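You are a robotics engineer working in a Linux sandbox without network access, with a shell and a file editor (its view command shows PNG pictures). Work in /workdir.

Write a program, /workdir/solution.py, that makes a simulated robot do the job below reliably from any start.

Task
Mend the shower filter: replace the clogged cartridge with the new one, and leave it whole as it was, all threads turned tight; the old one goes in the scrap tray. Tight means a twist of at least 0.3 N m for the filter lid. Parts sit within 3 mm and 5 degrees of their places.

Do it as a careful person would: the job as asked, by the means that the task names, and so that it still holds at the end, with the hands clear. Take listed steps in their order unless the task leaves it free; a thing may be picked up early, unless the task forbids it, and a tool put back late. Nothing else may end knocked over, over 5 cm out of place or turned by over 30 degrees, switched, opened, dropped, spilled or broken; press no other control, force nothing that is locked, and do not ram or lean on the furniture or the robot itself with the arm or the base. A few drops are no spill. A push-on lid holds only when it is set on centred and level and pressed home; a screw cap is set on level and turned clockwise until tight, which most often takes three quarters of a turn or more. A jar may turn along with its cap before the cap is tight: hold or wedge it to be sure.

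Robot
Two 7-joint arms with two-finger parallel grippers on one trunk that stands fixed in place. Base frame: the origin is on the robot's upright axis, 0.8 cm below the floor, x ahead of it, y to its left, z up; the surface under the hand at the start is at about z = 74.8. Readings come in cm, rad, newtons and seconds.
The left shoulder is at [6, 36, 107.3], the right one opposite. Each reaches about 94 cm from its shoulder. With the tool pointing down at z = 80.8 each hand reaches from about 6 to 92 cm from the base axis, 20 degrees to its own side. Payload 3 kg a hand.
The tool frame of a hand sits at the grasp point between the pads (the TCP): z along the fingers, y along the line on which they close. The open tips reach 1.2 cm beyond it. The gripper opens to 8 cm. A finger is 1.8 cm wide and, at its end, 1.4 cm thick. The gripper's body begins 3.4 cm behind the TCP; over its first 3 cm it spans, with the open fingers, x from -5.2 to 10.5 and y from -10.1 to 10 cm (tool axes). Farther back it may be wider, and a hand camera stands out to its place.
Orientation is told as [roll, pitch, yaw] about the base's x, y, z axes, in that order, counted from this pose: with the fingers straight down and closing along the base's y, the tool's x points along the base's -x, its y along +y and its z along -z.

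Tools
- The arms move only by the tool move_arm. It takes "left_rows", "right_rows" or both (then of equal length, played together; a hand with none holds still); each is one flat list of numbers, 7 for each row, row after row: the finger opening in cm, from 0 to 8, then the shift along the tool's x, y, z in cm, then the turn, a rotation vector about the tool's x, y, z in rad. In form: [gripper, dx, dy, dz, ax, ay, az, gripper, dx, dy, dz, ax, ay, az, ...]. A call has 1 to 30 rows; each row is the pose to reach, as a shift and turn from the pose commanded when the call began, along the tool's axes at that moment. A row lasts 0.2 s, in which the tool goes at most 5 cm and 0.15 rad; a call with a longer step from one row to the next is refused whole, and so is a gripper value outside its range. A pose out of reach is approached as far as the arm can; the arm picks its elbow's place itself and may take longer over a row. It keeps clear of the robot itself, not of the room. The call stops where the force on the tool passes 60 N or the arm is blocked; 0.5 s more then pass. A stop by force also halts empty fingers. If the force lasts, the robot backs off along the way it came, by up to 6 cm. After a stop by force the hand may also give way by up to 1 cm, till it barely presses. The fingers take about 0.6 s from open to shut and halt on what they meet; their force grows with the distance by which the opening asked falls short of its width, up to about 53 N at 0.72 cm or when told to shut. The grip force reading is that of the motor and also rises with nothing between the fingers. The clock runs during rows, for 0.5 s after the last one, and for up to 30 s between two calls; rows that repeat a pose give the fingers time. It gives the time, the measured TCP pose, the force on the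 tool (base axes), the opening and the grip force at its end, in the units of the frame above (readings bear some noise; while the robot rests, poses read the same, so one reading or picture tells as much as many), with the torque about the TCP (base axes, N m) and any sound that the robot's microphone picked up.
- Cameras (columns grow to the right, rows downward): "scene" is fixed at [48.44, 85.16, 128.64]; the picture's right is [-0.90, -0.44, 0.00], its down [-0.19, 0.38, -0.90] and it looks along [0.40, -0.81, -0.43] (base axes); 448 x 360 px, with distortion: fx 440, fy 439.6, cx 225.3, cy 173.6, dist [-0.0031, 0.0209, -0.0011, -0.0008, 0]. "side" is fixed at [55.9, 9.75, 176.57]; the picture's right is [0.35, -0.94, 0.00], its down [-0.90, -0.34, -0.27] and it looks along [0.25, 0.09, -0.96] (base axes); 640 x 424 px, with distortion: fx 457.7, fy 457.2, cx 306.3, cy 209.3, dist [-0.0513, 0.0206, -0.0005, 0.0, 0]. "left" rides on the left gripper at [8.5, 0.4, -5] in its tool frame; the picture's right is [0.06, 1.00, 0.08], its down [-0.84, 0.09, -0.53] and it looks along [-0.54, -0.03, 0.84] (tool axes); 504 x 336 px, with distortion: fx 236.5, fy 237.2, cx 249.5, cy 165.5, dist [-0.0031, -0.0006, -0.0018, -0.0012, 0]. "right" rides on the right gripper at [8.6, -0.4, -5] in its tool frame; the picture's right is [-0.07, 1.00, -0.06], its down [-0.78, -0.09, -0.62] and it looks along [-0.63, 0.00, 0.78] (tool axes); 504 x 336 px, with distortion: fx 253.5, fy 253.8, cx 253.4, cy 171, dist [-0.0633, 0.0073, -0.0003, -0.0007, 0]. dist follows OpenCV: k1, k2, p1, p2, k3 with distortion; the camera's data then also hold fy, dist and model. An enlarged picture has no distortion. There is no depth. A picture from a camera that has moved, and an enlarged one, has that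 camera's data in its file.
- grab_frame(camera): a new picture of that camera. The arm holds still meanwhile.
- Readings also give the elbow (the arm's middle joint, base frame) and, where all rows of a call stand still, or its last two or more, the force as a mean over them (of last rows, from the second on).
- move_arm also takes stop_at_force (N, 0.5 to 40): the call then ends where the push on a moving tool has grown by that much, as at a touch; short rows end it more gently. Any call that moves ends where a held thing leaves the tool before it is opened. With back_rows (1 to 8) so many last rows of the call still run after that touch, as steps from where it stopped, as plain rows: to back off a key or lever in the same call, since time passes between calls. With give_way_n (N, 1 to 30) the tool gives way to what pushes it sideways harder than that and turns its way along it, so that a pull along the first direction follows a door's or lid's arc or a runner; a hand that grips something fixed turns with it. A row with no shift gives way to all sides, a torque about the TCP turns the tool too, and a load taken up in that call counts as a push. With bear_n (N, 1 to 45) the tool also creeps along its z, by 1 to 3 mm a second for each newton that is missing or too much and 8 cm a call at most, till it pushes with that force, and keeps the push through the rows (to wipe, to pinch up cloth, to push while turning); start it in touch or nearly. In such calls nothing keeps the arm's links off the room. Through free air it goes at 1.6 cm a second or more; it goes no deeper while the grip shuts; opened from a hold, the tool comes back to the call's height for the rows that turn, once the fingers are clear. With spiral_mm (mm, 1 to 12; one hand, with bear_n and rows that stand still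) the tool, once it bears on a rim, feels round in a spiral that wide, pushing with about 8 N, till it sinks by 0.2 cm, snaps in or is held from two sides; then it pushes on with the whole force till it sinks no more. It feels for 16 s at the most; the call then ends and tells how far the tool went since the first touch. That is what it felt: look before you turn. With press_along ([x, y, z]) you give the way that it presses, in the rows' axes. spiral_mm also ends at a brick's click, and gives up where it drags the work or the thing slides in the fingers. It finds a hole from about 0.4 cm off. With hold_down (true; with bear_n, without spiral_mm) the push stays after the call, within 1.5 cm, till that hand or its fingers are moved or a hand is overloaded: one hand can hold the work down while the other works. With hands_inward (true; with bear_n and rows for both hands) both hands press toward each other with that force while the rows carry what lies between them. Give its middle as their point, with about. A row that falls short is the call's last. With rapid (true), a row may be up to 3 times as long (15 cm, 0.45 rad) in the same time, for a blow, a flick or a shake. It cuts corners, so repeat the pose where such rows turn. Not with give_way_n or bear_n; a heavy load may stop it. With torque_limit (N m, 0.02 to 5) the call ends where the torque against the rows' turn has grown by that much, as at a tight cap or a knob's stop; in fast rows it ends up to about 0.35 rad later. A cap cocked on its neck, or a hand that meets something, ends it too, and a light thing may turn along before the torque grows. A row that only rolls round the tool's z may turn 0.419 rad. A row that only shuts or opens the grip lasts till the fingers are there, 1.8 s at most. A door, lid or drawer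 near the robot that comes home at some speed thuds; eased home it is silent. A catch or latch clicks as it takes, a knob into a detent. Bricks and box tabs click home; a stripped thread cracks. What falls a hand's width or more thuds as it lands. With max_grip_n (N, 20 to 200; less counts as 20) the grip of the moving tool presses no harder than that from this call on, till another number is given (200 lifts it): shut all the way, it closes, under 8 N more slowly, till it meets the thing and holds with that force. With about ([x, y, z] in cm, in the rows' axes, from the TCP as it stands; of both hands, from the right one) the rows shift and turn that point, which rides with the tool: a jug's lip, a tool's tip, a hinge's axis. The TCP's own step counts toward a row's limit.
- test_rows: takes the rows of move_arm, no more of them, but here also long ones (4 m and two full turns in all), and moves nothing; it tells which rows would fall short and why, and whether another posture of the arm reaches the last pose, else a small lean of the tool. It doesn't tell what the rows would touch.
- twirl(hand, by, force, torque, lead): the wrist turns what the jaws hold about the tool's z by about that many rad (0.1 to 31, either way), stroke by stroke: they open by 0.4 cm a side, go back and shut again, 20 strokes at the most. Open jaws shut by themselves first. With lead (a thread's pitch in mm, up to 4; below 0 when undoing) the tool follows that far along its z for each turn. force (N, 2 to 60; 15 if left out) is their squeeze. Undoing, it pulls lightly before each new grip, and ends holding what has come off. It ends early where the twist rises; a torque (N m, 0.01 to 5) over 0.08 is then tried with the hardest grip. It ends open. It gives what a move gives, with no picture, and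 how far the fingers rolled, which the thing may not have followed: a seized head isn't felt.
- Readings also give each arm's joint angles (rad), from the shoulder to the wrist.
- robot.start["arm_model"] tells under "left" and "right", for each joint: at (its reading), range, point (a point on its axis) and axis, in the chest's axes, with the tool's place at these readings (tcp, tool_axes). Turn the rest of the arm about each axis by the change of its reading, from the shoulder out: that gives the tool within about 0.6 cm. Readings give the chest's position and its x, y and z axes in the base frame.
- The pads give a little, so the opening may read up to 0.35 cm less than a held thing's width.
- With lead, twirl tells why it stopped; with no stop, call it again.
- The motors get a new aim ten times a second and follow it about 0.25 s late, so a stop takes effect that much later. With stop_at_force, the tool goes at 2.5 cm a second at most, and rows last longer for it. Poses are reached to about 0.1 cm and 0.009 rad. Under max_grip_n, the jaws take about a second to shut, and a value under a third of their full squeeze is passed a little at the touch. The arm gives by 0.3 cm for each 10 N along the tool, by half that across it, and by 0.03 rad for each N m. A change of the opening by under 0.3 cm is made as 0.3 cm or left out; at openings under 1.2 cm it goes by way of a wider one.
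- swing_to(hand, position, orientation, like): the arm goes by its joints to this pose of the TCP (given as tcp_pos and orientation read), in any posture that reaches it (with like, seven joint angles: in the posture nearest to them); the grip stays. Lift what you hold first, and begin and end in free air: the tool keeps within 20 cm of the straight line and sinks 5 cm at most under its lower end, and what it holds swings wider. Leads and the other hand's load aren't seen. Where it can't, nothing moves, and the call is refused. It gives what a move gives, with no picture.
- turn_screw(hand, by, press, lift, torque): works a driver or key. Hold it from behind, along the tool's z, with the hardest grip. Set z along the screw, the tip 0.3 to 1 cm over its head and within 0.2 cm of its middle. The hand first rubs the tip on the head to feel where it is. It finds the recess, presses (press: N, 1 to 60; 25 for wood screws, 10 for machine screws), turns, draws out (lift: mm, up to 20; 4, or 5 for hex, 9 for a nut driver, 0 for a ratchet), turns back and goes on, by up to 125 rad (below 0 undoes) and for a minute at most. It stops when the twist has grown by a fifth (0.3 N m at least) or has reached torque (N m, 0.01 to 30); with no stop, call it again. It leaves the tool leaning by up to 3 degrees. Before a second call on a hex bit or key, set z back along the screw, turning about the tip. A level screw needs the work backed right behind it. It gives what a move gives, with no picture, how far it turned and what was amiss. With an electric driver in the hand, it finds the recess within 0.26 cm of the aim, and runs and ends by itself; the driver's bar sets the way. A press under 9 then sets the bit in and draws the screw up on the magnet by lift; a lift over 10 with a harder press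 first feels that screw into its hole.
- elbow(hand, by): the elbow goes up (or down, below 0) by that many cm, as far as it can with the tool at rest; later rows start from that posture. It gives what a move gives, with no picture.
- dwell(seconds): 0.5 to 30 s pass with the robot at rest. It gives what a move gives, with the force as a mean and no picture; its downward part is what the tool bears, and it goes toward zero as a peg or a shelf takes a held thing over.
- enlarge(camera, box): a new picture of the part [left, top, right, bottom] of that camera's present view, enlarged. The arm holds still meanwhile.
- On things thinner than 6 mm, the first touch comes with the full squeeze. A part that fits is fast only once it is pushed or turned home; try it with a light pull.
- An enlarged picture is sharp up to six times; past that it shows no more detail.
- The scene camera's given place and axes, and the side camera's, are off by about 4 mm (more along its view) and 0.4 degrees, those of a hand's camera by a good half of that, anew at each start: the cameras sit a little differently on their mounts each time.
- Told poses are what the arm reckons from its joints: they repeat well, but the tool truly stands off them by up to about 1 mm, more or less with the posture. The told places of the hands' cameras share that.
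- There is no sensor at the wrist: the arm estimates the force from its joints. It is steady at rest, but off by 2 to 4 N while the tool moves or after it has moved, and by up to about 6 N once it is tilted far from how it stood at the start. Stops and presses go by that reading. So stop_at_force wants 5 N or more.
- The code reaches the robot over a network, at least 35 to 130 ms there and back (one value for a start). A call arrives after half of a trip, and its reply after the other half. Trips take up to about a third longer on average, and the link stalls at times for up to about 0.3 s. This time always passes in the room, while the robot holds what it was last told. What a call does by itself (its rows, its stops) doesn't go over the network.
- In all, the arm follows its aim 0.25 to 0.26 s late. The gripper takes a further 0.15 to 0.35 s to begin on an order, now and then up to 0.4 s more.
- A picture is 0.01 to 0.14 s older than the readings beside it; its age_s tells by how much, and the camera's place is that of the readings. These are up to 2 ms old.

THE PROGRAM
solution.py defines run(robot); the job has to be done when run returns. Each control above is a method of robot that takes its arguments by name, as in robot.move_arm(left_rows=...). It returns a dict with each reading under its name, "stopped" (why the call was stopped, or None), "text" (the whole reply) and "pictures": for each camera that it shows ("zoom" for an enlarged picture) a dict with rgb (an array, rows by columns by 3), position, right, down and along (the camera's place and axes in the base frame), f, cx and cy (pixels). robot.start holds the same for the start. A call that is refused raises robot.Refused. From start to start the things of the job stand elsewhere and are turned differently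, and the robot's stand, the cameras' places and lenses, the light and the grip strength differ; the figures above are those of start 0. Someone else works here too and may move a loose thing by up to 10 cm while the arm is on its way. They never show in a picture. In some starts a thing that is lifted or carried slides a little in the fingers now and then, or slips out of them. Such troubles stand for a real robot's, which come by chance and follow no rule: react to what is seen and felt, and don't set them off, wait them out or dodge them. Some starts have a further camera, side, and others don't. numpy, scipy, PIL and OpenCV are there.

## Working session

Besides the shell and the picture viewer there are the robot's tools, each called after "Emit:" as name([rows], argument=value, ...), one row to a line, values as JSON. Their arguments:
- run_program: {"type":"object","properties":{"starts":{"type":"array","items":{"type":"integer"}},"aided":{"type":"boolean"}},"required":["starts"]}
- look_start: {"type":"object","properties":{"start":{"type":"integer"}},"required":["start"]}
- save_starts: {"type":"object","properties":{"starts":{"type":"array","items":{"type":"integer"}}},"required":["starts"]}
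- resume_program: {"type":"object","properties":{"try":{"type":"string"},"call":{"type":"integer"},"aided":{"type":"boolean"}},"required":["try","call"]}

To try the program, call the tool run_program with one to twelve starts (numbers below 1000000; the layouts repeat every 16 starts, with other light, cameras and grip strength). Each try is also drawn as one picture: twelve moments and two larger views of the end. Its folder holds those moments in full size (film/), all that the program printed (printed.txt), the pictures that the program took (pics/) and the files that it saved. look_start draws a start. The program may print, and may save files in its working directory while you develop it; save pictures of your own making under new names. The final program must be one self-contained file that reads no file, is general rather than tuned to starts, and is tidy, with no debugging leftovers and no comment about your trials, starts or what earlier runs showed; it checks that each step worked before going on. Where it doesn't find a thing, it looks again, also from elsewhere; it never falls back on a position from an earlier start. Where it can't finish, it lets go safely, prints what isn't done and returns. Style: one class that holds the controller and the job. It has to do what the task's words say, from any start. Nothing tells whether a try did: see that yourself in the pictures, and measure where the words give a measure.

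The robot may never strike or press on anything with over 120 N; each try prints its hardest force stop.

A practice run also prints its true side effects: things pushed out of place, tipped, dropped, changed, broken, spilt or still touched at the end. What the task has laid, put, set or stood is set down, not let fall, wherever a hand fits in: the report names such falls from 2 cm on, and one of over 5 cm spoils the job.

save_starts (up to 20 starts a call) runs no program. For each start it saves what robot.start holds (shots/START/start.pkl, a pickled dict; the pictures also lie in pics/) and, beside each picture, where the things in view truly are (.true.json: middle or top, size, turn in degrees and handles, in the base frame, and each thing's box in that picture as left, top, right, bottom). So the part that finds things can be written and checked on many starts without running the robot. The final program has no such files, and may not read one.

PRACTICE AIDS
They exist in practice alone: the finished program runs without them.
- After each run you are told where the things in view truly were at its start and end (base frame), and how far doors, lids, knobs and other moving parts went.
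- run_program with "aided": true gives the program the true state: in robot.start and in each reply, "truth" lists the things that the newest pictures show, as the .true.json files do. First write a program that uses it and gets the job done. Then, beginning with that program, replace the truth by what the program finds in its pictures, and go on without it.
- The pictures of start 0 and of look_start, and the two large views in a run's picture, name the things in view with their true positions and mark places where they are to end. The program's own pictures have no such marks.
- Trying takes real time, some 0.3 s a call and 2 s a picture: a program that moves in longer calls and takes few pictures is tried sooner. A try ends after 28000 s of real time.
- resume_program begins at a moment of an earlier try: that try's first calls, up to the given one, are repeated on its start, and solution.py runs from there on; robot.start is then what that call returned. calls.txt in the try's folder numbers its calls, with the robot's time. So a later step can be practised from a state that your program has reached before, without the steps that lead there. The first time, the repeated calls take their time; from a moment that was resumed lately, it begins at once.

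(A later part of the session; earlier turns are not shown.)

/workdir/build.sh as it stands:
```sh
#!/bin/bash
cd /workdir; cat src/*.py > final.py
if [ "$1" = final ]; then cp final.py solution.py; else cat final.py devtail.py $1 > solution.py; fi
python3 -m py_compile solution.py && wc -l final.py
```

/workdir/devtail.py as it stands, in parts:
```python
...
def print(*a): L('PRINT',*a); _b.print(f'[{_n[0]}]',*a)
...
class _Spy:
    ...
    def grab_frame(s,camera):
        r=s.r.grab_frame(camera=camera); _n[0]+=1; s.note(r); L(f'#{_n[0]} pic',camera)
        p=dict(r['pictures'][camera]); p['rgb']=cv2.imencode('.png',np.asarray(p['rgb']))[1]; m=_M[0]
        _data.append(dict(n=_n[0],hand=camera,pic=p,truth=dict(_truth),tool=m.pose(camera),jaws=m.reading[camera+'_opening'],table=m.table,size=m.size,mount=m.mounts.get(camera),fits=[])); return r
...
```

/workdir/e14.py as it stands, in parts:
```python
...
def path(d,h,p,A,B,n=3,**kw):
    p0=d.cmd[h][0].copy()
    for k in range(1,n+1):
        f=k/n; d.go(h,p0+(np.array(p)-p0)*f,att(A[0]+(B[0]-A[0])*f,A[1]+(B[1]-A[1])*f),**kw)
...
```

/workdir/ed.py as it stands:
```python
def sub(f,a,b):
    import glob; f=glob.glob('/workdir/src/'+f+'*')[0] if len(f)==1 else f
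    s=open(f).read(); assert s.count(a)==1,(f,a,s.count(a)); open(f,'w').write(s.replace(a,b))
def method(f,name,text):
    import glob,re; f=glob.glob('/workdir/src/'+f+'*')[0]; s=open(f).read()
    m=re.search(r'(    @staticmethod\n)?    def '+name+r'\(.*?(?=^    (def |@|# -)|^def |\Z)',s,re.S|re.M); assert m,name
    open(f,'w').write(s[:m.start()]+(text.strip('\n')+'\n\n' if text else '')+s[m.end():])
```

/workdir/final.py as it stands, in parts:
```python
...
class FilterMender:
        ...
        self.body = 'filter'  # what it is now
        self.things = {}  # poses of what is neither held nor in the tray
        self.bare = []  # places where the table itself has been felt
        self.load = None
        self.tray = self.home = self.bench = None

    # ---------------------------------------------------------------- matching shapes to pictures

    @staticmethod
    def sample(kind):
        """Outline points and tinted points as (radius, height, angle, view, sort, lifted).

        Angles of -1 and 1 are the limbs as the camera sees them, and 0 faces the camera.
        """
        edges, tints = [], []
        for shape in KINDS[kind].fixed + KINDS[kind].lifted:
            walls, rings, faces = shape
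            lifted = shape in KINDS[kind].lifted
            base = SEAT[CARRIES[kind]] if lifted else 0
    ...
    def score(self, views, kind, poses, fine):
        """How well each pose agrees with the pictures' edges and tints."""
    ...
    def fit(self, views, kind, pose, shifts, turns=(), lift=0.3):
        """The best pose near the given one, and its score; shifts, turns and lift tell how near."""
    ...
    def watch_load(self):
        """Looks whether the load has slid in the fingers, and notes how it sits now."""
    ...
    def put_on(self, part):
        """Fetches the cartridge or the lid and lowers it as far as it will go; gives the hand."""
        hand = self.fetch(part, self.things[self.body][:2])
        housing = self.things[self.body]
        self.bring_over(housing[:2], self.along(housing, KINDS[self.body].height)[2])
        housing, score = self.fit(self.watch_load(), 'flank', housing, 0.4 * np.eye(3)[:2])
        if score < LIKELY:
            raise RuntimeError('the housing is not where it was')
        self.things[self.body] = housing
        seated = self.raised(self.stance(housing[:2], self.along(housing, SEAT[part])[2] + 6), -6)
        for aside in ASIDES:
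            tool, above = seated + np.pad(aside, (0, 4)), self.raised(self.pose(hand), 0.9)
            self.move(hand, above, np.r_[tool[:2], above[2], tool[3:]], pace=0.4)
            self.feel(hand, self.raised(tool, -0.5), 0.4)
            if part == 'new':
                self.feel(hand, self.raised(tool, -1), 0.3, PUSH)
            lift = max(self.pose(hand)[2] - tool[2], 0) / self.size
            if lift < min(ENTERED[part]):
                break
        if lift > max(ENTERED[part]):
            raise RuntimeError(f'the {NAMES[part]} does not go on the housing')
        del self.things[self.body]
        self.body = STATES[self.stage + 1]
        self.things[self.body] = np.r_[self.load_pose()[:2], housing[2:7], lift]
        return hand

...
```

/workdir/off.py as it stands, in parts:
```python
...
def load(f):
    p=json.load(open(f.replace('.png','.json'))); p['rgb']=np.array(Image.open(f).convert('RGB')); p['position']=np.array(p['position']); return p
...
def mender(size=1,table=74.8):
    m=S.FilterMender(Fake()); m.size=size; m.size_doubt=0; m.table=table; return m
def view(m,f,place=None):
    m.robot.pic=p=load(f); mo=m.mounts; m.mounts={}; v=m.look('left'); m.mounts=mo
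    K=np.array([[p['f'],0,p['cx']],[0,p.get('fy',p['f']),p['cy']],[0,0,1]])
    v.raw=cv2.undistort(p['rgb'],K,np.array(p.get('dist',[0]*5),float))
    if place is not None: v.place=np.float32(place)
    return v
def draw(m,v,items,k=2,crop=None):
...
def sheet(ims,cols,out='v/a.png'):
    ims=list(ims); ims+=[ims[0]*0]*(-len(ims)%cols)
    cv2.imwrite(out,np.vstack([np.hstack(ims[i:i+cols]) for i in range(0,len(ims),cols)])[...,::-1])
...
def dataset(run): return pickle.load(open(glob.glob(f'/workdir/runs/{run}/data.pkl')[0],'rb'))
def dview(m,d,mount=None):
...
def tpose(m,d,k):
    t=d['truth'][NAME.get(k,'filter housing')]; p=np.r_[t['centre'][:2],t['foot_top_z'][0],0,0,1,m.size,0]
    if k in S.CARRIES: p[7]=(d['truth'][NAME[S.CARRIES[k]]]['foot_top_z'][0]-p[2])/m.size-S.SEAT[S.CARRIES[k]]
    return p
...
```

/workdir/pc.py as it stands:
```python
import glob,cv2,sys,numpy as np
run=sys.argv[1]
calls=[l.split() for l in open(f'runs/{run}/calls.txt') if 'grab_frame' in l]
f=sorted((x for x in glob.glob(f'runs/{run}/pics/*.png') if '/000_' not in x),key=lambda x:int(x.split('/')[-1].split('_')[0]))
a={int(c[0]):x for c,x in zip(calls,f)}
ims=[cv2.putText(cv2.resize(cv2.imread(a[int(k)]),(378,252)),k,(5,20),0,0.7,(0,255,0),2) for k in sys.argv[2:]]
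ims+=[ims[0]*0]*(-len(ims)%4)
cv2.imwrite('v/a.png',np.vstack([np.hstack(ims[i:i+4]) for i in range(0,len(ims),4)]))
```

View /workdir/v/a.png

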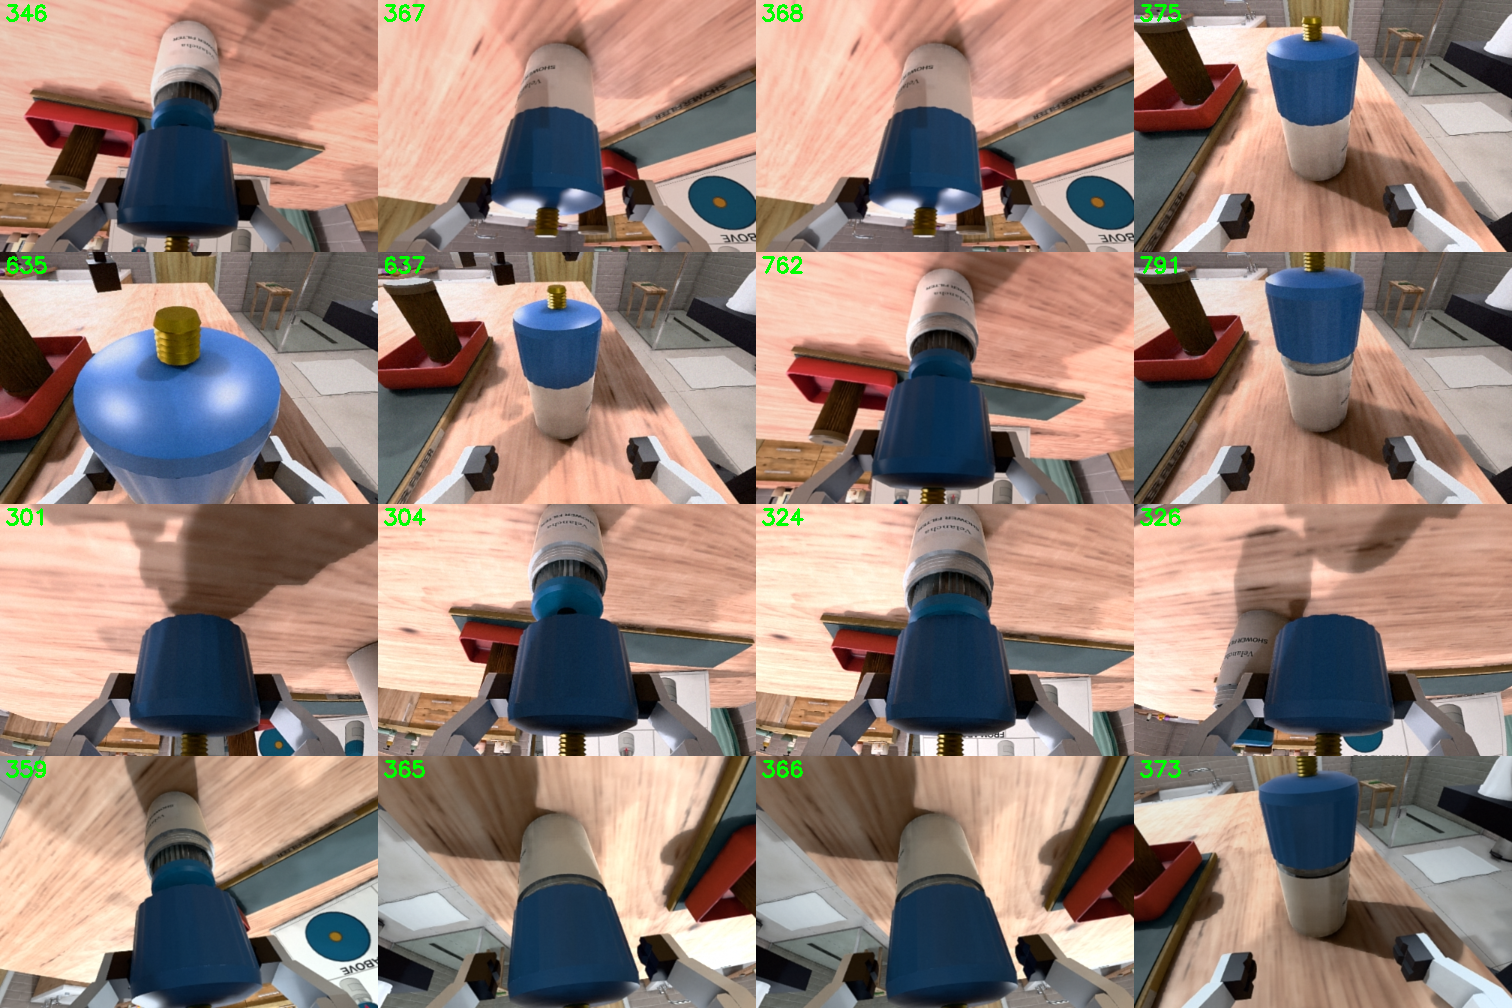

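```bash
cd /workdir && cat > solution.py <<'E'
import numpy as np
def run(robot):
    r=robot.grab_frame(camera='right')
    s=robot.start
    print({k:np.round(s[k],3).tolist() for k in ('right_tcp_pos','right_orientation','right_opening','right_force')})
    for t in r['truth']:
        if any(w in str(t.get('name')) for w in ('lid','housing','new')): print(t)
E
sed -n '304,324p' runs/079_start507/calls.txt | tr '\n' ';'; grep -n "truth" devtail.py | head
```

```text
304 600.9 s grab_frame;305 602.6 s move_arm;306 605.0 s move_arm;307 606.4 s move_arm;308 607.7 s move_arm;309 609.2 s move_arm;310 610.6 s move_arm;311 612.0 s move_arm;312 613.4 s move_arm;313 614.8 s move_arm;314 616.1 s move_arm;315 617.6 s move_arm;316 619.0 s move_arm;317 620.3 s move_arm;318 621.9 s move_arm;319 623.2 s move_arm;320 624.5 s move_arm;321 626.1 s move_arm;322 627.4 s move_arm;323 628.5 s move_arm;324 628.6 s grab_frame;5:_log=open('log.txt','w'); _depth=[0]; _truth={}; _n=[0]; _M=[0]; _data=[]
16:    t=_truth.get(_NAME.get(kind,'filter housing'))
17:    s='' if not t else f"truth@{t['n']} {t['centre'][:2]} foot {t['foot_top_z'][0]} tilt {t['tilt']} yaw {t['yaw']}"
19:        t=_truth.get(_NAME[CARRIES[kind]])
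25:        for t in r.get('truth') or []:
26:            if 'centre' in t: _truth[t['name']]=dict(t,n=_n[0])
30:        _data.append(dict(n=_n[0],hand=camera,pic=p,truth=dict(_truth),tool=m.pose(camera),jaws=m.reading[camera+'_opening'],table=m.table,size=m.size,mount=m.mounts.get(camera),fits=[])); return r
48:        elif name in('calibrate','get_ready'): L('=',name,{h:F(m*[[1],[100]]) for h,m in self.mounts.items()},'table',F(self.table),'size %.3f'%self.size,F(self.things.get('filter')),TR('filter'),_truth['new cartridge']['size'] if _truth else '')
49:        elif name=='take_stock': L('= stock',self.body,{k:F(p) for k,p in self.things.items()},F(self.tray),{k:(t['centre'],t['tilt']) for k,t in _truth.items()})
```

Emit:
resume_program(try="079_start507", call=305, aided=true)

```text
start 507: the program ran to its end; ended at 603 s after 1 calls; force stops 0; side effects: filter housing was pushed out of place; filter lid is still touched; picture: runs/080_start507/film.png
truly, at the start (base frame, cm): new cartridge middle [76.8, 33.8, 80.1], turned 164.0 degrees; filter lid middle [78.4, 13.7, 85.2], turned -12.0 degrees; scrap tray top [84.0, -6.3, 75.6], turned 91.0 degrees; filter housing middle [78.4, 13.7, 79.3], turned -76.0 degrees; shower filter kit board middle [81.6, 12.6, 74.6], turned -84.0 degrees
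truly, at the end (base frame, cm): new cartridge middle [63.4, -0.5, 79.7], turned 162.0 degrees; filter lid middle [64.7, 0.0, 90.3], turned -160.0 degrees; clogged cartridge middle [83.7, -6.1, 80.5], turned -91.0 degrees; scrap tray top [84.0, -6.3, 75.6], turned 91.0 degrees; filter housing middle [63.6, -0.4, 78.1], turned -74.0 degrees; scrap tray middle [84.0, -6.3, 76.8], turned 91.0 degrees; shower filter kit board middle [81.6, 12.5, 74.6], turned -84.0 degrees
{'right_tcp_pos': [64.74, 0.01, 90.52], 'right_orientation': [0.002, -0.297, 0.282], 'right_opening': 6.12, 'right_force': [0.3, 0.2, -1.8]}
{'name': 'new cartridge', 'centre': [63.4, -0.5, 79.7], 'size': [4.5, 4.5, 9.7], 'yaw': 162.0, 'tilt': 0, 'foot_top_z': [74.8, 84.5]}
{'name': 'filter lid', 'centre': [64.7, 0.0, 90.3], 'size': [6.2, 6.2, 5.9], 'yaw': -160.0, 'tilt': 0, 'foot_top_z': [87.3, 93.3]}
{'name': 'filter housing', 'centre': [63.6, -0.4, 78.1], 'size': [5.9, 5.9, 8.2], 'yaw': -74.0, 'tilt': 0, 'foot_top_z': [74.0, 82.2]}
```

Emit:
resume_program(try="079_start509", call=347, aided=true)

```text
start 509: the program ran to its end; ended at 698 s after 1 calls; force stops 0; side effects: filter housing was pushed out of place; filter lid is still touched; picture: runs/081_start509/film.png
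truly, at the start (base frame, cm): new cartridge middle [80.1, 28.1, 80.6], turned -60.0 degrees; filter lid middle [79.2, 7.5, 85.8], turned -95.0 degrees; scrap tray top [81.4, -11.6, 76.1], turned 91.0 degrees; scrap tray middle [81.4, -11.6, 77.2], turned 91.0 degrees
truly, at the end (base frame, cm): new cartridge middle [64.6, -0.5, 80.3], turned -59.0 degrees; filter lid middle [64.7, -0.4, 91.1], turned 116.0 degrees; clogged cartridge middle [81.3, -11.8, 81.0], turned -93.0 degrees; scrap tray top [81.4, -11.6, 76.1], turned 91.0 degrees; filter housing middle [64.7, -0.4, 78.7], turned -94.0 degrees; shower filter kit board middle [82.1, 6.5, 75.1], turned -89.0 degrees; scrap tray middle [81.4, -11.6, 77.2], turned 91.0 degrees; dowel cap middle [63.9, 2.7, 49.6], turned -89.0 degrees; dowel cap middle [63.8, 9.5, 49.6], turned -89.0 degrees; pale stave middle [65.0, 21.3, 54.4], turned 1.0 degrees; pail handle middle [65.3, -17.0, 50.0], turned -89.0 degrees; filter leaflet middle [106.9, 13.5, 87.7], turned -80.0 degrees
{'right_tcp_pos': [64.53, -0.3, 91.25], 'right_orientation': [-0.003, -0.3, 0.293], 'right_opening': 6.28, 'right_force': [0.4, -1.5, -1.3]}
{'name': 'new cartridge', 'centre': [64.6, -0.5, 80.3], 'size': [4.6, 4.6, 9.9], 'yaw': -59.0, 'tilt': 0, 'foot_top_z': [75.3, 85.2]}
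{'name': 'filter lid', 'centre': [64.7, -0.4, 91.1], 'size': [6.3, 6.3, 6.0], 'yaw': 116.0, 'tilt': 0, 'foot_top_z': [88.1, 94.1]}
{'name': 'filter housing', 'centre': [64.7, -0.4, 78.7], 'size': [6.0, 6.0, 8.4], 'yaw': -94.0, 'tilt': 0, 'foot_top_z': [74.5, 82.8]}
```

```bash
cd /workdir && ./build.sh final && cat > t15.py <<'E'
from off import *
np.set_printoptions(precision=2,suppress=True,linewidth=220)
def pics(run):
    calls=[l.split() for l in open(f'runs/{run}/calls.txt') if 'grab_frame' in l]
    f=sorted((x for x in glob.glob(f'runs/{run}/pics/*.png') if '/000_' not in x),key=lambda x:int(x.split('/')[-1].split('_')[0]))
    return {int(c[0]):x for c,x in zip(calls,f)}
if __name__=='__main__':
    A=pics('079_start507'); m=mender(1.015,74.0); v=view(m,A[304]); p=np.r_[63.6,-.4,74,0,0,1,1.015,0]
    a=np.r_[np.cos(.28),np.sin(.28),0]; b=np.r_[-a[1],a[0],0]; T=np.arange(-1,1.6,.1)
    print(T)
    for k in('flank','loaded'):
        print(k,np.array([max(m.score([v],k,p+np.r_[t*a+u*b,np.zeros(5)],True)[0] for u in np.arange(-.5,.5,.02)) for t in T]))
        print([ (lambda r:(r[0][:2],round(r[1],2)))(m.fit([v],k,p,.4*np.eye(3)[:2],lift=0)) for _ in range(4)])
    q=p+np.r_[1.15*a,np.zeros(5)]
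    sheet([draw(m,v,[('flank',m.fit([v],'flank',x,.1*np.eye(3)[:2])[0])],3,450) for x in(p,q)],2)
E
python3 t15.py
```

```text
1247 final.py
[-1.  -0.9 -0.8 -0.7 -0.6 -0.5 -0.4 -0.3 -0.2 -0.1 -0.   0.1  0.2  0.3  0.4  0.5  0.6  0.7  0.8  0.9  1.   1.1  1.2  1.3  1.4  1.5]
flank [0.16 0.17 0.16 0.17 0.17 0.16 0.18 0.31 0.45 0.25 0.28 0.23 0.24 0.21 0.21 0.2  0.19 0.21 0.19 0.22 0.29 0.29 0.24 0.22 0.2  0.18]
[(array([63.37, -0.41]), 0.46), (array([64.53,  0.09]), 0.3), (array([64.53,  0.09]), 0.3), (array([63.38, -0.41]), 0.46)]
loaded [0.11 0.13 0.11 0.13 0.13 0.15 0.19 0.27 0.27 0.15 0.17 0.16 0.15 0.12 0.11 0.1  0.12 0.11 0.11 0.12 0.15 0.15 0.13 0.12 0.11 0.11]
[(array([63.34, -0.42]), 0.29), (array([63.34, -0.42]), 0.29), (array([63.35, -0.42]), 0.29), (array([63.34, -0.42]), 0.29)]
```

View /workdir/v/a.png

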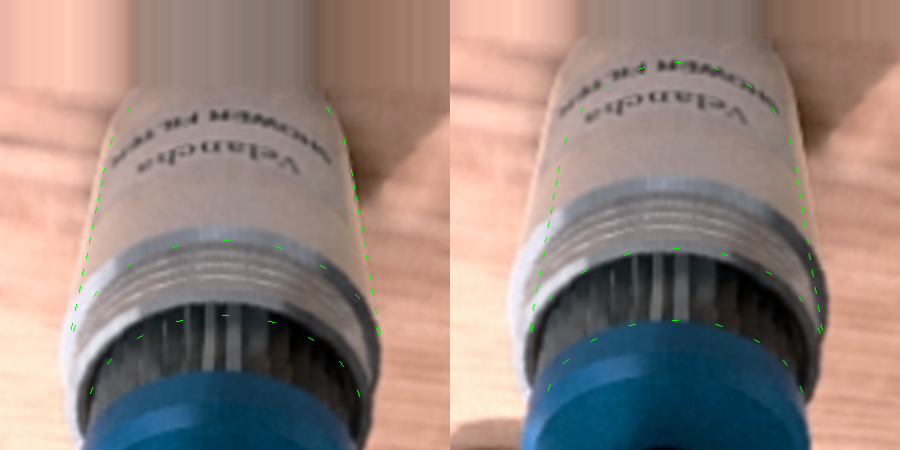

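```bash
cd /workdir && md5sum solution.py && grep -l flanks.pkl *.py; python3 - <<'E'
import pickle
F=pickle.load(open('flanks.pkl','rb')); print(type(F),len(F)); x=F[0] if isinstance(F,list) else next(iter(F.items())); print(str(x)[:600])
E
sed -n 28,42p devtail.py | cut -c1-260
```

```text
ac6135ffe8044202e8d0b1ea6a0539c4  solution.py
t10.py
t9.py
<class 'list'> 85
{'n': 165, 'hand': 'left', 'pic': {'position': array([55.74,  0.42, 98.07]), 'right': array([ 0.1079,  0.9937, -0.0278]), 'down': array([ 0.7761, -0.0669,  0.627 ]), 'along': array([ 0.6213, -0.0892, -0.7785]), 'f': 227.2, 'cx': 254.3, 'cy': 166.7, 'fy': 227.2, 'dist': array([-0.0425,  0.024 ,  0.0003,  0.0004,  0.    ]), 'model': 'radial', 'age_s': 0.112, 'rgb': array([137,  80,  78, ...,  66,  96, 130], shape=(229326,), dtype=uint8)}, 'truth': {'new cartridge': {'name': 'new cartridge', 'centre': [64.6, -0.6, 88.8], 'size': [4.5, 4.5, 9.6], 'yaw': 4.0, 'tilt': 1, 'foot_top_z': [84.0, 93.6], 
        r=s.r.grab_frame(camera=camera); _n[0]+=1; s.note(r); L(f'#{_n[0]} pic',camera)
        p=dict(r['pictures'][camera]); p['rgb']=cv2.imencode('.png',np.asarray(p['rgb']))[1]; m=_M[0]
        _data.append(dict(n=_n[0],hand=camera,pic=p,truth=dict(_truth),tool=m.pose(camera),jaws=m.reading[camera+'_opening'],table=m.table,size=m.size,mount=m.mounts.get(camera),fits=[])); return r
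    def swing_to(s,**k):
        r=s.r.swing_to(**k); _n[0]+=1; L(f'#{_n[0]} swing',k,r['text'][:600]); return r
    def move_arm(s,**k):
        r=s.r.move_arm(**k); _n[0]+=1; s.note(r); h='left' if 'left_rows' in k else 'right'
        extra=[l for l in r['text'].split('\n') if not l.startswith(('left_','right_','chest','t:')) and 'joints allow' not in l and 'stopped in' not in l]
        L(f"#{_n[0]} t{r['t']} {h[0]} n{len(k[h+'_rows'])//7}",r[h+'_tcp_pos'],r[h+'_orientation'],'F',r[h+'_force'],'tw %.2f'%((r['right_moment'][2]-r['left_moment'][2])/2),'o',r[h+'_opening'],(r['stopped'] or '')[:90],*[e[:120] for e in extra])
        return r
def _wrap(name,kindarg=None):
    f=getattr(FilterMender,name)
    def g(self,*a,**k):
        quiet=_sys._getframe(1).f_code.co_name=='candidates' or (name=='fit' and _sys._getframe(1).f_code.co_name=='fit_resting')
        if quiet: return f(self,*a,**k)
```

```bash
cd /workdir && cat t9.py; echo ---; cat t10.py; sed -n 42,47p devtail.py | cut -c1-300; ls runs/*/data.pkl | wc -l
```

```text
from off import *
np.set_printoptions(precision=2,suppress=True,linewidth=200)
C=[]
for run in sorted(glob.glob('runs/02[35]_*')+glob.glob('runs/039_*')+glob.glob('runs/04*')):
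    try: D=dataset(run[5:])
    except Exception: continue
    C+=[dict(d,run=run[5:]) for d in D if any(f[3]=='put_on' for f in d['fits'])]
pickle.dump(C,open('flanks.pkl','wb')); ims=[]; E={}
for d in C:
    m=mender(d['size'],d['table']); f=d['fits'][-1]; T=tpose(m,d,'housing'); e=np.linalg.norm(f[2][:2]-T[:2]); E.setdefault(d['fits'][0][0],[]).append(e)
    if e>.45: print(d['run'],d['n'],d['fits'][0][0],'prior %.2f err %.2f'%(np.linalg.norm(f[1][:2]-T[:2]),e)); ims.append(draw(m,dview(m,d),[('flank',T),('flank',f[2])],k=2,crop=330)) if e<2 else 0
for k,e in E.items(): print(k,len(e),np.percentile(e,[50,80,90]))
sheet(ims[-4:],4)
---
from off import *
np.set_printoptions(precision=2,suppress=True,linewidth=200)
C=pickle.load(open('flanks.pkl','rb')); A=[]
for d in C:
    m=mender(d['size'],d['table']); f=d['fits'][-1]; T=tpose(m,d,'housing'); v=[dview(m,d)]
    r=[m.fit(v,'flank',f[1],k*np.diag([1,1,0])+np.diag([0,0,z])) for z in (0,.06) for k in (.1,.25,.5)]
    e=np.array([np.linalg.norm(p[:2]-T[:2]) for p,s in r]); s=np.array([s for p,s in r]); A.append((e[np.argmax(s[:3])],e[3+np.argmax(s[3:])],s[3:].max()))
    if e.max()>.4: print(d['run'],d['n'],e,s)
print(np.percentile(A,[0,2,50,90,98],axis=0).T)
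        if quiet: return f(self,*a,**k)
        if kindarg is None: L('>',name,*map(F,a))
        _depth[0]+=1
        try: r=f(self,*a,**k)
        finally: _depth[0]-=1
        if kindarg is not None: L('=',name,a[kindarg],F(r),TR(a[kindarg])); _data[-1]['fits'].append((a[1],np.array(a[2]),r[0].copy(),_sys._getframe(1).f_code.co_name))
151
```

```bash
cd /workdir && cat > t16.py <<'E'
from off import *
import os
np.set_printoptions(precision=2,suppress=True,linewidth=200)
if not os.path.exists('flanks2.pkl'):
    C=[]
    for f in sorted(glob.glob('runs/0[4-7]*/data.pkl')):
        run=f.split('/')[1]
        try: D=dataset(run)
        except Exception: continue
        C+=[dict(d,run=run) for d in D if d['fits'] and d['fits'][-1][3]=='put_on' and d['truth'] and d['truth']['filter housing']['n']==d['n']]
    pickle.dump(C,open('flanks2.pkl','wb'))
C=pickle.load(open('flanks2.pkl','rb')); print(len(C))
def scan(m,v,p):
    g=np.pad(np.array(list(S.product(np.arange(-1.2,1.21,.04),repeat=2))),((0,0),(0,6)))+p
    s=m.score(v,'flank',g,True); return m.fit(v,'flank',g[np.argmax(s)],.05*np.eye(3)[:2])
R=[]
for d in C:
    m=mender(d['size'],d['table']); f=d['fits'][-1]; T=tpose(m,d,'housing'); v=[dview(m,d)]
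    if np.linalg.norm(f[1][:2]-T[:2])>1.5: continue
    r=[m.fit(v,'flank',f[1],.4*np.eye(3)[:2]) for _ in range(3)]+[scan(m,v,f[1])]
    e=np.array([np.linalg.norm(p[:2]-T[:2]) for p,s in r]); s=np.array([s for p,s in r]); R.append(np.r_[e,np.linalg.norm(f[1][:2]-T[:2]),s])
    if e.max()>.4: print(d['run'],d['n'],d['fits'][0][0],R[-1])
R=np.array(R); print(np.percentile(R,[0,50,90,98,100],axis=0))
E
timeout 550 python3 t16.py
```

```text
164
056_start136 558 new [1.12 1.12 1.12 1.23 0.18 0.16 0.16 0.16 0.18]
[[0.   0.   0.   0.   0.01 0.16 0.16 0.16 0.18]
 [0.08 0.08 0.08 0.08 0.14 0.51 0.51 0.51 0.51]
 [0.16 0.16 0.16 0.16 0.37 0.61 0.61 0.61 0.61]
 [0.28 0.28 0.28 0.28 0.62 0.64 0.64 0.64 0.64]
 [1.12 1.12 1.12 1.23 0.77 0.66 0.66 0.66 0.66]]
```

```bash
cd /workdir && python3 - <<'E'
from ed import *
sub('b','''    @staticmethod
    def postures(kind, heading):
''','''    def scan(self, views, kind, pose):
        """Fits a thing that can only have shifted sideways, trying every place nearby."""
        poses = pose + np.array(list(product(np.arange(-30, 31) * 0.04, repeat=2))) @ np.eye(8)[:2]
        return self.fit(views, kind, poses[np.argmax(self.score(views, kind, poses, True))], 0.05 * np.eye(3)[:2])

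    @staticmethod
    def postures(kind, heading):
''')
sub('f','''self.fit(self.watch_load(), 'flank', housing, 0.4 * np.eye(3)[:2])''','''self.scan(self.watch_load(), 'flank', housing)''')
E
./build.sh final; awk 'length>120' final.py; cat > t17.py <<'E'
from t15 import *
A=pics('079_start507'); m=mender(1.015,74.0); v=view(m,A[304]); p=np.r_[63.4,-.4,74,0,0,1,1.015,0]
for _ in range(6):
    q=p+np.r_[np.random.normal(size=2)*.4,np.zeros(6)]; r=m.scan([v],'flank',q); print(q[:2],r[0][:2],round(r[1],2))
E
python3 t17.py; python3 pc.py 079_start500 200 210 211 238 240 249 272 273 278 284 311 317 345 350 358 413
```

```text
1252 final.py
[63.99 -0.76] [63.37 -0.41] 0.46
[64.06 -0.75] [63.38 -0.41] 0.46
[63.42 -0.59] [63.38 -0.41] 0.46
[62.87 -0.32] [63.37 -0.41] 0.46
[63.87 -0.45] [63.38 -0.41] 0.46
[63.68 -0.39] [63.37 -0.41] 0.46
```

View /workdir/v/a.png

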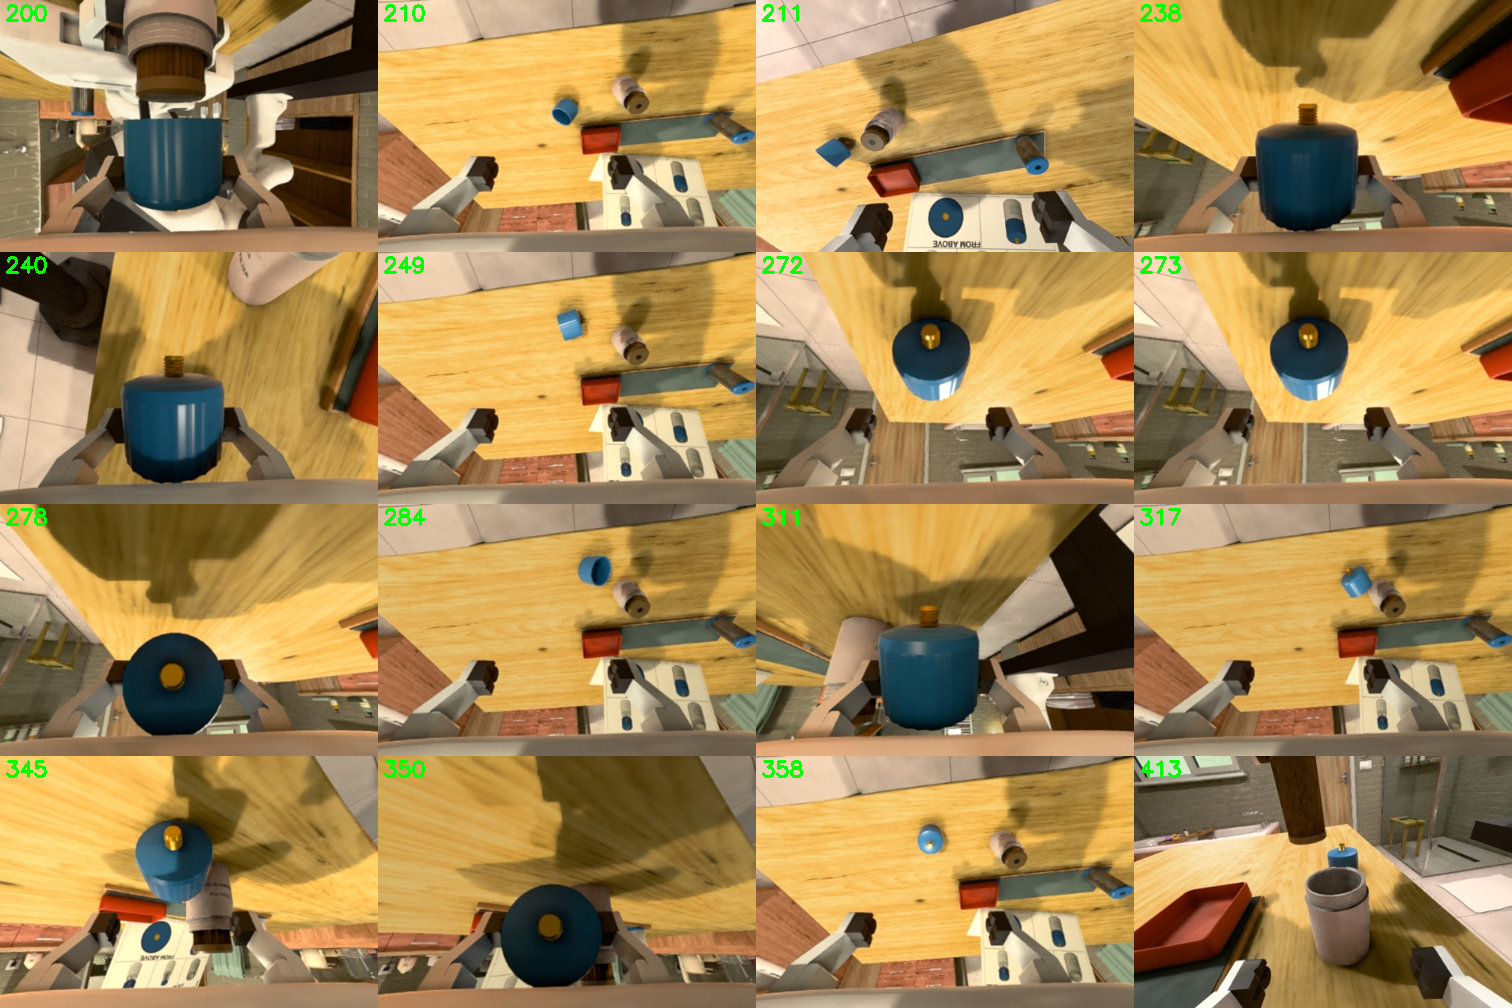

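```bash
cd /workdir && ./build.sh final && cp -r src src_082 && md5sum solution.py
```

```text
1252 final.py
52ea9e8cdcf001c60df22fdf4384221b  solution.py
```

Emit:
run_program(starts=[523,524,525,526,527,528,529,530,531,532,533,534], aided=false)

```text
start 523: the program ran to its end; ended at 1332 s after 594 calls; force stops 0; side effects: none; picture: runs/082_start523/film.png
truly, at the start (base frame, cm): new cartridge middle [76.8, 33.8, 80.1], turned 164.0 degrees; filter lid middle [78.4, 13.7, 85.2], turned -12.0 degrees; scrap tray top [84.0, -6.3, 75.6], turned 91.0 degrees; scrap tray middle [84.0, -6.3, 76.8], turned 91.0 degrees; filter housing middle [78.4, 13.7, 79.3], turned -76.0 degrees; shower filter kit board middle [81.6, 12.5, 74.6], turned -84.0 degrees
truly, at the end (base frame, cm): new cartridge middle [78.7, 13.7, 80.9], turned -109.0 degrees; filter lid middle [78.6, 13.7, 85.1], turned -65.0 degrees; clogged cartridge middle [83.4, -5.9, 80.5], turned -94.0 degrees; scrap tray top [84.0, -6.3, 75.6], turned 91.0 degrees; filter housing middle [78.6, 13.7, 79.3], turned -92.0 degrees; shower filter kit board middle [81.6, 12.5, 74.6], turned -84.0 degrees; scrap tray middle [84.0, -6.3, 76.8], turned 91.0 degrees
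Setback: the new cartridge has slipped out.
The lid has taken a twist of 1.10 N m.
The filter is mended.

start 524: the program ran to its end; ended at 950 s after 446 calls; force stops 0; side effects: none; picture: runs/082_start524/film.png
truly, at the start (base frame, cm): new cartridge middle [77.1, 31.0, 80.8], turned 141.0 degrees; filter lid middle [79.7, 14.2, 85.8], turned -74.0 degrees; scrap tray top [83.2, -5.8, 76.4], turned 100.0 degrees
truly, at the end (base frame, cm): new cartridge middle [79.8, 14.1, 81.6], turned 126.0 degrees; filter lid middle [79.8, 14.1, 85.8], turned -101.0 degrees; clogged cartridge middle [83.2, -5.8, 81.2], turned -89.0 degrees; scrap tray top [83.2, -5.8, 76.4], turned 100.0 degrees; filter housing middle [79.8, 14.1, 80.1], turned -89.0 degrees; shower filter kit board middle [82.0, 11.6, 75.5], turned -85.0 degrees; scrap tray middle [83.2, -5.8, 77.5], turned 100.0 degrees
The lid has taken a twist of 1.25 N m.
The filter is mended.

start 525: the program ran to its end; ended at 1178 s after 557 calls; force stops 0; side effects: none; picture: runs/082_start525/film.png
truly, at the start (base frame, cm): new cartridge middle [80.1, 28.1, 80.6], turned -60.0 degrees; filter lid middle [79.2, 7.5, 85.8], turned -95.0 degrees; scrap tray top [81.4, -11.6, 76.1], turned 91.0 degrees; scrap tray middle [81.4, -11.6, 77.2], turned 91.0 degrees; filter housing middle [79.2, 7.5, 79.9], turned -95.0 degrees; shower filter kit board middle [82.1, 6.5, 75.1], turned -89.0 degrees
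truly, at the end (base frame, cm): new cartridge middle [79.2, 7.3, 81.5], turned -79.0 degrees; filter lid middle [79.2, 7.3, 85.8], turned -129.0 degrees; clogged cartridge middle [81.3, -11.6, 81.0], turned -92.0 degrees; scrap tray top [81.4, -11.6, 76.1], turned 91.0 degrees; filter housing middle [79.2, 7.3, 79.9], turned -113.0 degrees; scrap tray middle [81.4, -11.6, 77.2], turned 91.0 degrees; shower filter kit board middle [82.1, 6.5, 75.1], turned -89.0 degrees
The lid has taken a twist of 1.02 N m.
The filter is mended.

start 526: the program ran to its end; ended at 1245 s after 584 calls; force stops 0; side effects: none; picture: runs/082_start526/film.png
truly, at the start (base frame, cm): new cartridge middle [75.0, 29.7, 79.5], turned 92.0 degrees; filter lid middle [77.9, 11.1, 84.3], turned -71.0 degrees; scrap tray top [81.5, -5.4, 75.3], turned 99.0 degrees; filter housing middle [77.9, 11.1, 78.8], turned -71.0 degrees; shower filter kit board middle [81.2, 10.4, 74.3], turned -85.0 degrees
truly, at the end (base frame, cm): new cartridge middle [78.1, 11.0, 80.3], turned 55.0 degrees; filter lid middle [78.0, 11.1, 84.3], turned -63.0 degrees; clogged cartridge middle [81.4, -5.4, 79.9], turned -38.0 degrees; scrap tray top [81.5, -5.4, 75.3], turned 99.0 degrees; filter housing middle [78.0, 11.1, 78.8], turned -60.0 degrees; shower filter kit board middle [81.2, 10.4, 74.3], turned -85.0 degrees; scrap tray middle [81.5, -5.4, 76.5], turned 99.0 degrees
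The lid has taken a twist of 0.93 N m.
The filter is mended.

start 527: the program ran to its end; ended at 1288 s after 585 calls; force stops 0; side effects: none; picture: runs/082_start527/film.png
truly, at the start (base frame, cm): new cartridge middle [79.7, 21.4, 80.2], turned -60.0 degrees; filter lid middle [78.8, -2.4, 85.2], turned 175.0 degrees; scrap tray top [81.2, -18.9, 76.1], turned 95.0 degrees; scrap tray middle [81.2, -18.9, 77.2], turned 95.0 degrees; filter housing middle [78.8, -2.4, 79.6], turned -107.0 degrees; shower filter kit board middle [82.6, -2.5, 75.2], turned -94.0 degrees
truly, at the end (base frame, cm): new cartridge middle [79.0, -2.6, 81.0], turned -76.0 degrees; filter lid middle [79.0, -2.7, 84.9], turned -120.0 degrees; clogged cartridge middle [81.3, -18.8, 80.6], turned -105.0 degrees; scrap tray top [81.2, -18.9, 76.1], turned 95.0 degrees; scrap tray middle [81.2, -18.9, 77.2], turned 95.0 degrees; filter housing middle [79.0, -2.7, 79.6], turned -124.0 degrees
Setback: the filter has slid to the fingertips.
Setback: the filter has slid to the fingertips.
Setback: the new cartridge has slipped out.
The lid has taken a twist of 0.77 N m.
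The filter is mended.

start 528: the program ran to its end; ended at 1021 s after 478 calls; force stops 0; side effects: none; picture: runs/082_start528/film.png
truly, at the start (base frame, cm): new cartridge middle [74.9, 33.3, 80.8], turned -83.0 degrees; filter lid middle [78.9, 15.1, 86.1], turned -121.0 degrees; scrap tray top [82.0, -5.0, 76.4], turned 97.0 degrees; scrap tray middle [82.0, -5.0, 77.6], turned 97.0 degrees; filter housing middle [78.9, 15.1, 80.1], turned -74.0 degrees; shower filter kit board middle [81.0, 12.8, 75.4], turned -83.0 degrees
truly, at the end (base frame, cm): new cartridge middle [78.9, 15.1, 81.6], turned -104.0 degrees; filter lid middle [78.9, 15.0, 85.8], turned -79.0 degrees; clogged cartridge middle [82.8, -4.5, 81.2], turned -93.0 degrees; scrap tray top [82.0, -5.0, 76.4], turned 97.0 degrees; filter housing middle [78.9, 15.0, 80.1], turned -93.0 degrees; shower filter kit board middle [81.0, 12.8, 75.4], turned -83.0 degrees; scrap tray middle [82.0, -5.0, 77.6], turned 97.0 degrees
The lid has taken a twist of 1.23 N m.
The filter is mended.

start 529: the program ran to its end; ended at 2043 s after 835 calls; force stops 0; side effects: none; picture: runs/082_start529/film.png
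truly, at the start (base frame, cm): new cartridge middle [77.6, 34.0, 80.0], turned 126.0 degrees; filter lid middle [80.3, 11.2, 85.1], turned 141.0 degrees; scrap tray top [82.5, -8.2, 75.7], turned 93.0 degrees; scrap tray middle [82.5, -8.2, 76.8], turned 93.0 degrees
truly, at the end (base frame, cm): new cartridge middle [80.5, 11.2, 80.8], turned 116.0 degrees; filter lid middle [80.4, 11.1, 84.9], turned 35.0 degrees; clogged cartridge middle [82.9, -7.9, 80.4], turned -119.0 degrees; scrap tray top [82.5, -8.2, 75.7], turned 93.0 degrees; filter housing middle [80.4, 11.1, 79.3], turned -111.0 degrees; shower filter kit board middle [82.5, 10.3, 74.8], turned -87.0 degrees; scrap tray middle [82.5, -8.2, 76.8], turned 93.0 degrees
Setback: the filter has slid to the fingertips.
Setback: the lid has slipped out.
Setback: the lid has slipped out.
Setback: the lid is not where it was.
Setback: the lid is not where it was.
Setback: the lid is not where it was.
Setback: the lid is not where it was.
Setback: the lid has slipped out.
The lid has taken a twist of 1.05 N m.
The filter is mended.

start 530: the program ran to its end; ended at 1081 s after 496 calls; force stops 0; side effects: none; picture: runs/082_start530/film.png
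truly, at the start (base frame, cm): new cartridge middle [82.5, 22.1, 80.6], turned -123.0 degrees; filter lid middle [80.1, 5.9, 85.3], turned -106.0 degrees; scrap tray top [84.3, -12.0, 76.5], turned 87.0 degrees; scrap tray middle [84.3, -12.0, 77.7], turned 87.0 degrees; filter housing middle [80.1, 5.9, 79.9], turned -106.0 degrees
truly, at the end (base frame, cm): new cartridge middle [80.2, 5.8, 81.4], turned -138.0 degrees; filter lid middle [80.2, 5.8, 85.3], turned -81.0 degrees; clogged cartridge middle [84.7, -11.6, 81.0], turned -124.0 degrees; scrap tray top [84.3, -12.0, 76.5], turned 87.0 degrees; filter housing middle [80.2, 5.8, 79.9], turned -123.0 degrees; scrap tray middle [84.3, -12.0, 77.7], turned 87.0 degrees
The lid has taken a twist of 1.00 N m.
The filter is mended.

start 531: the program ran to its end; ended at 1027 s after 471 calls; force stops 0; side effects: none; picture: runs/082_start531/film.png
truly, at the start (base frame, cm): new cartridge middle [77.5, 32.2, 79.8], turned -42.0 degrees; filter lid middle [80.3, 14.0, 84.2], turned -85.0 degrees; scrap tray top [84.3, -2.3, 75.9], turned 97.0 degrees; scrap tray middle [84.3, -2.3, 76.9], turned 97.0 degrees; filter housing middle [80.3, 14.0, 79.1], turned -85.0 degrees
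truly, at the end (base frame, cm): new cartridge middle [80.3, 14.0, 80.5], turned -52.0 degrees; filter lid middle [80.4, 14.1, 84.2], turned -113.0 degrees; clogged cartridge middle [84.2, -2.3, 80.1], turned -120.0 degrees; scrap tray top [84.3, -2.3, 75.9], turned 97.0 degrees; filter housing middle [80.4, 14.1, 79.1], turned -96.0 degrees; shower filter kit board middle [82.7, 13.7, 74.9], turned -84.0 degrees
The lid has taken a twist of 0.70 N m.
The filter is mended.

start 532: the program ran to its end; ended at 1141 s after 551 calls; force stops 0; side effects: none; picture: runs/082_start532/film.png
truly, at the start (base frame, cm): new cartridge middle [75.3, 31.4, 80.3], turned -102.0 degrees; filter lid middle [80.3, 11.8, 85.5], turned 15.0 degrees; scrap tray top [83.8, -3.6, 75.9], turned 97.0 degrees; scrap tray middle [83.8, -3.6, 77.0], turned 97.0 degrees; filter housing middle [80.3, 11.8, 79.6], turned -76.0 degrees
truly, at the end (base frame, cm): new cartridge middle [80.3, 11.8, 81.4], turned -134.0 degrees; filter lid middle [80.3, 11.7, 85.4], turned -121.0 degrees; clogged cartridge middle [84.1, -3.3, 80.7], turned -113.0 degrees; scrap tray top [83.8, -3.6, 75.9], turned 97.0 degrees; filter housing middle [80.3, 11.7, 79.6], turned -95.0 degrees; shower filter kit board middle [81.4, 14.0, 75.0], turned -83.0 degrees
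The lid has taken a twist of 1.11 N m.
The filter is mended.

start 533: the program ran to its end; ended at 1233 s after 571 calls; force stops 0; side effects: none; picture: runs/082_start533/film.png
truly, at the start (base frame, cm): new cartridge middle [79.8, 30.0, 79.4], turned -106.0 degrees; filter lid middle [79.2, 4.7, 84.8], turned 161.0 degrees; scrap tray top [82.2, -10.7, 74.9], turned 85.0 degrees; scrap tray middle [82.2, -10.7, 76.0], turned 85.0 degrees; filter housing middle [79.2, 4.7, 78.6], turned -91.0 degrees; shower filter kit board middle [82.8, 5.9, 73.9], turned -89.0 degrees
truly, at the end (base frame, cm): new cartridge middle [79.3, 4.6, 80.2], turned -105.0 degrees; filter lid middle [79.4, 4.6, 84.6], turned -87.0 degrees; clogged cartridge middle [81.9, -10.6, 79.8], turned -107.0 degrees; scrap tray top [82.2, -10.7, 74.9], turned 85.0 degrees; scrap tray middle [82.2, -10.7, 76.0], turned 85.0 degrees; filter housing middle [79.4, 4.6, 78.6], turned -95.0 degrees; shower filter kit board middle [82.8, 5.9, 73.9], turned -89.0 degrees
The lid has taken a twist of 1.11 N m.
The filter is mended.

start 534: the program ran to its end; ended at 1051 s after 497 calls; force stops 0; side effects: none; picture: runs/082_start534/film.png
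truly, at the start (base frame, cm): new cartridge middle [76.8, 35.2, 80.9], turned 50.0 degrees; filter lid middle [80.2, 11.2, 85.9], turned -70.0 degrees; scrap tray top [83.8, -4.3, 76.5], turned 98.0 degrees; scrap tray middle [83.8, -4.3, 77.6], turned 98.0 degrees; filter housing middle [80.2, 11.2, 80.1], turned -70.0 degrees
truly, at the end (base frame, cm): new cartridge middle [80.3, 11.1, 81.7], turned 37.0 degrees; filter lid middle [80.2, 11.2, 85.9], turned -35.0 degrees; clogged cartridge middle [83.8, -4.1, 81.3], turned -105.0 degrees; scrap tray top [83.8, -4.3, 76.5], turned 98.0 degrees; filter housing middle [80.2, 11.2, 80.1], turned -83.0 degrees; shower filter kit board middle [82.6, 12.6, 75.5], turned -84.0 degrees
The lid has taken a twist of 0.74 N m.
The filter is mended.
```

```bash
cd /workdir && cat > t18.py <<'E'
from off import *
for f in sorted(glob.glob('runs/0[4-7]*/data.pkl')):
    run=f.split('/')[1]
    try: D=dataset(run)
    except Exception: continue
    seq=[]
    for d in D:
        t=d['truth']
        if not t or 'new cartridge' not in t or 'filter housing' not in t: continue
        a,b=t['new cartridge'],t['filter housing']
        if a['n']==b['n']==d['n'] and np.linalg.norm(np.subtract(a['centre'],b['centre']))<2.3:
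            seq.append((d['n'],round((a['centre'][2]+sum(a['foot_top_z'])-b['centre'][2]-sum(b['foot_top_z']))/3-1.56*d['size'],2)))
    if seq: print(run[:3]+run[9:],seq[-1][1],end=' | ') if seq[-1][1]<.1 else print('\n',run,seq)
E
python3 t18.py; echo; grep grab_frame runs/082_start532/calls.txt | awk '{printf "%s(%d) ",$1,$2}'
```

```text
04019 -0.02 | 04021 0.03 | 04023 -0.02 | 04029 -0.0 | 041100 -0.0 | 041101 -0.03 | 041102 0.01 | 041103 -0.02 | 041104 0.01 | 041105 0.01 | 041107 0.01 | 041108 -0.02 | 041109 -0.01 | 041110 -0.01 | 041111 -0.02 | 042106 -0.0 | 042112 -0.02 | 042113 -0.0 | 042114 0.04 | 042115 0.07 | 042116 -0.0 | 042117 -0.02 | 042118 0.02 | 042119 -0.02 | 042121 0.02 | 042122 0.01 | 043120 0.03 | 043123 0.02 | 043124 -0.02 | 043125 -0.02 | 043126 -0.01 | 043128 -0.04 | 043129 -0.02 | 043130 0.04 | 043131 0.07 | 043133 0.0 | 056115 0.06 | 056117 0.05 | 056120 -0.0 | 056126 -0.0 | 056127 0.05 | 056129 -0.02 | 056131 0.06 | 056132 -0.0 | 056134 0.03 | 056135 -0.02 | 056137 0.01 | 057120 -0.0 | 057126 0.0 | 057132 0.0 | 057136 -0.01 | 058138 0.03 | 058139 -0.01 | 058140 -0.02 | 058141 -0.01 | 058142 -0.03 | 058143 -0.0 | 058144 -0.03 | 058145 -0.02 | 058146 0.04 | 058147 0.09 | 058148 0.0 | 058149 0.04 | 060126 -0.0 | 060136 -0.01 | 060139 0.02 | 060141 -0.01 | 060147 0.09 | 060150 0.02 | 060151 -0.02 | 060152 0.0 | 060153 0.01 | 060154 0.01 | 060155 0.01 | 060156 -0.02 | 062204 -0.02 | 062205 0.07 | 062209 -0.02 | 062210 0.06 | 075100009 0.0 | 076100009 0.04 | 078100009 0.04 | 
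5(8) 6(8) 9(18) 11(24) 13(35) 15(40) 18(49) 25(71) 28(75) 31(78) 33(83) 38(91) 39(91) 44(104) 47(112) 50(120) 54(132) 57(139) 60(148) 66(171) 193(431) 196(435) 198(437) 202(452) 207(459) 208(459) 216(485) 243(531) 246(535) 248(538) 252(552) 257(561) 258(561) 261(567) 265(574) 268(578) 271(582) 274(591) 282(607) 283(607) 288(616) 308(644) 311(648) 314(652) 317(659) 338(695) 339(695) 346(717) 526(1093) 528(1095) 535(1115) 538(1119) 541(1124) 543(1129) 548(1135) 549(1135) 
```

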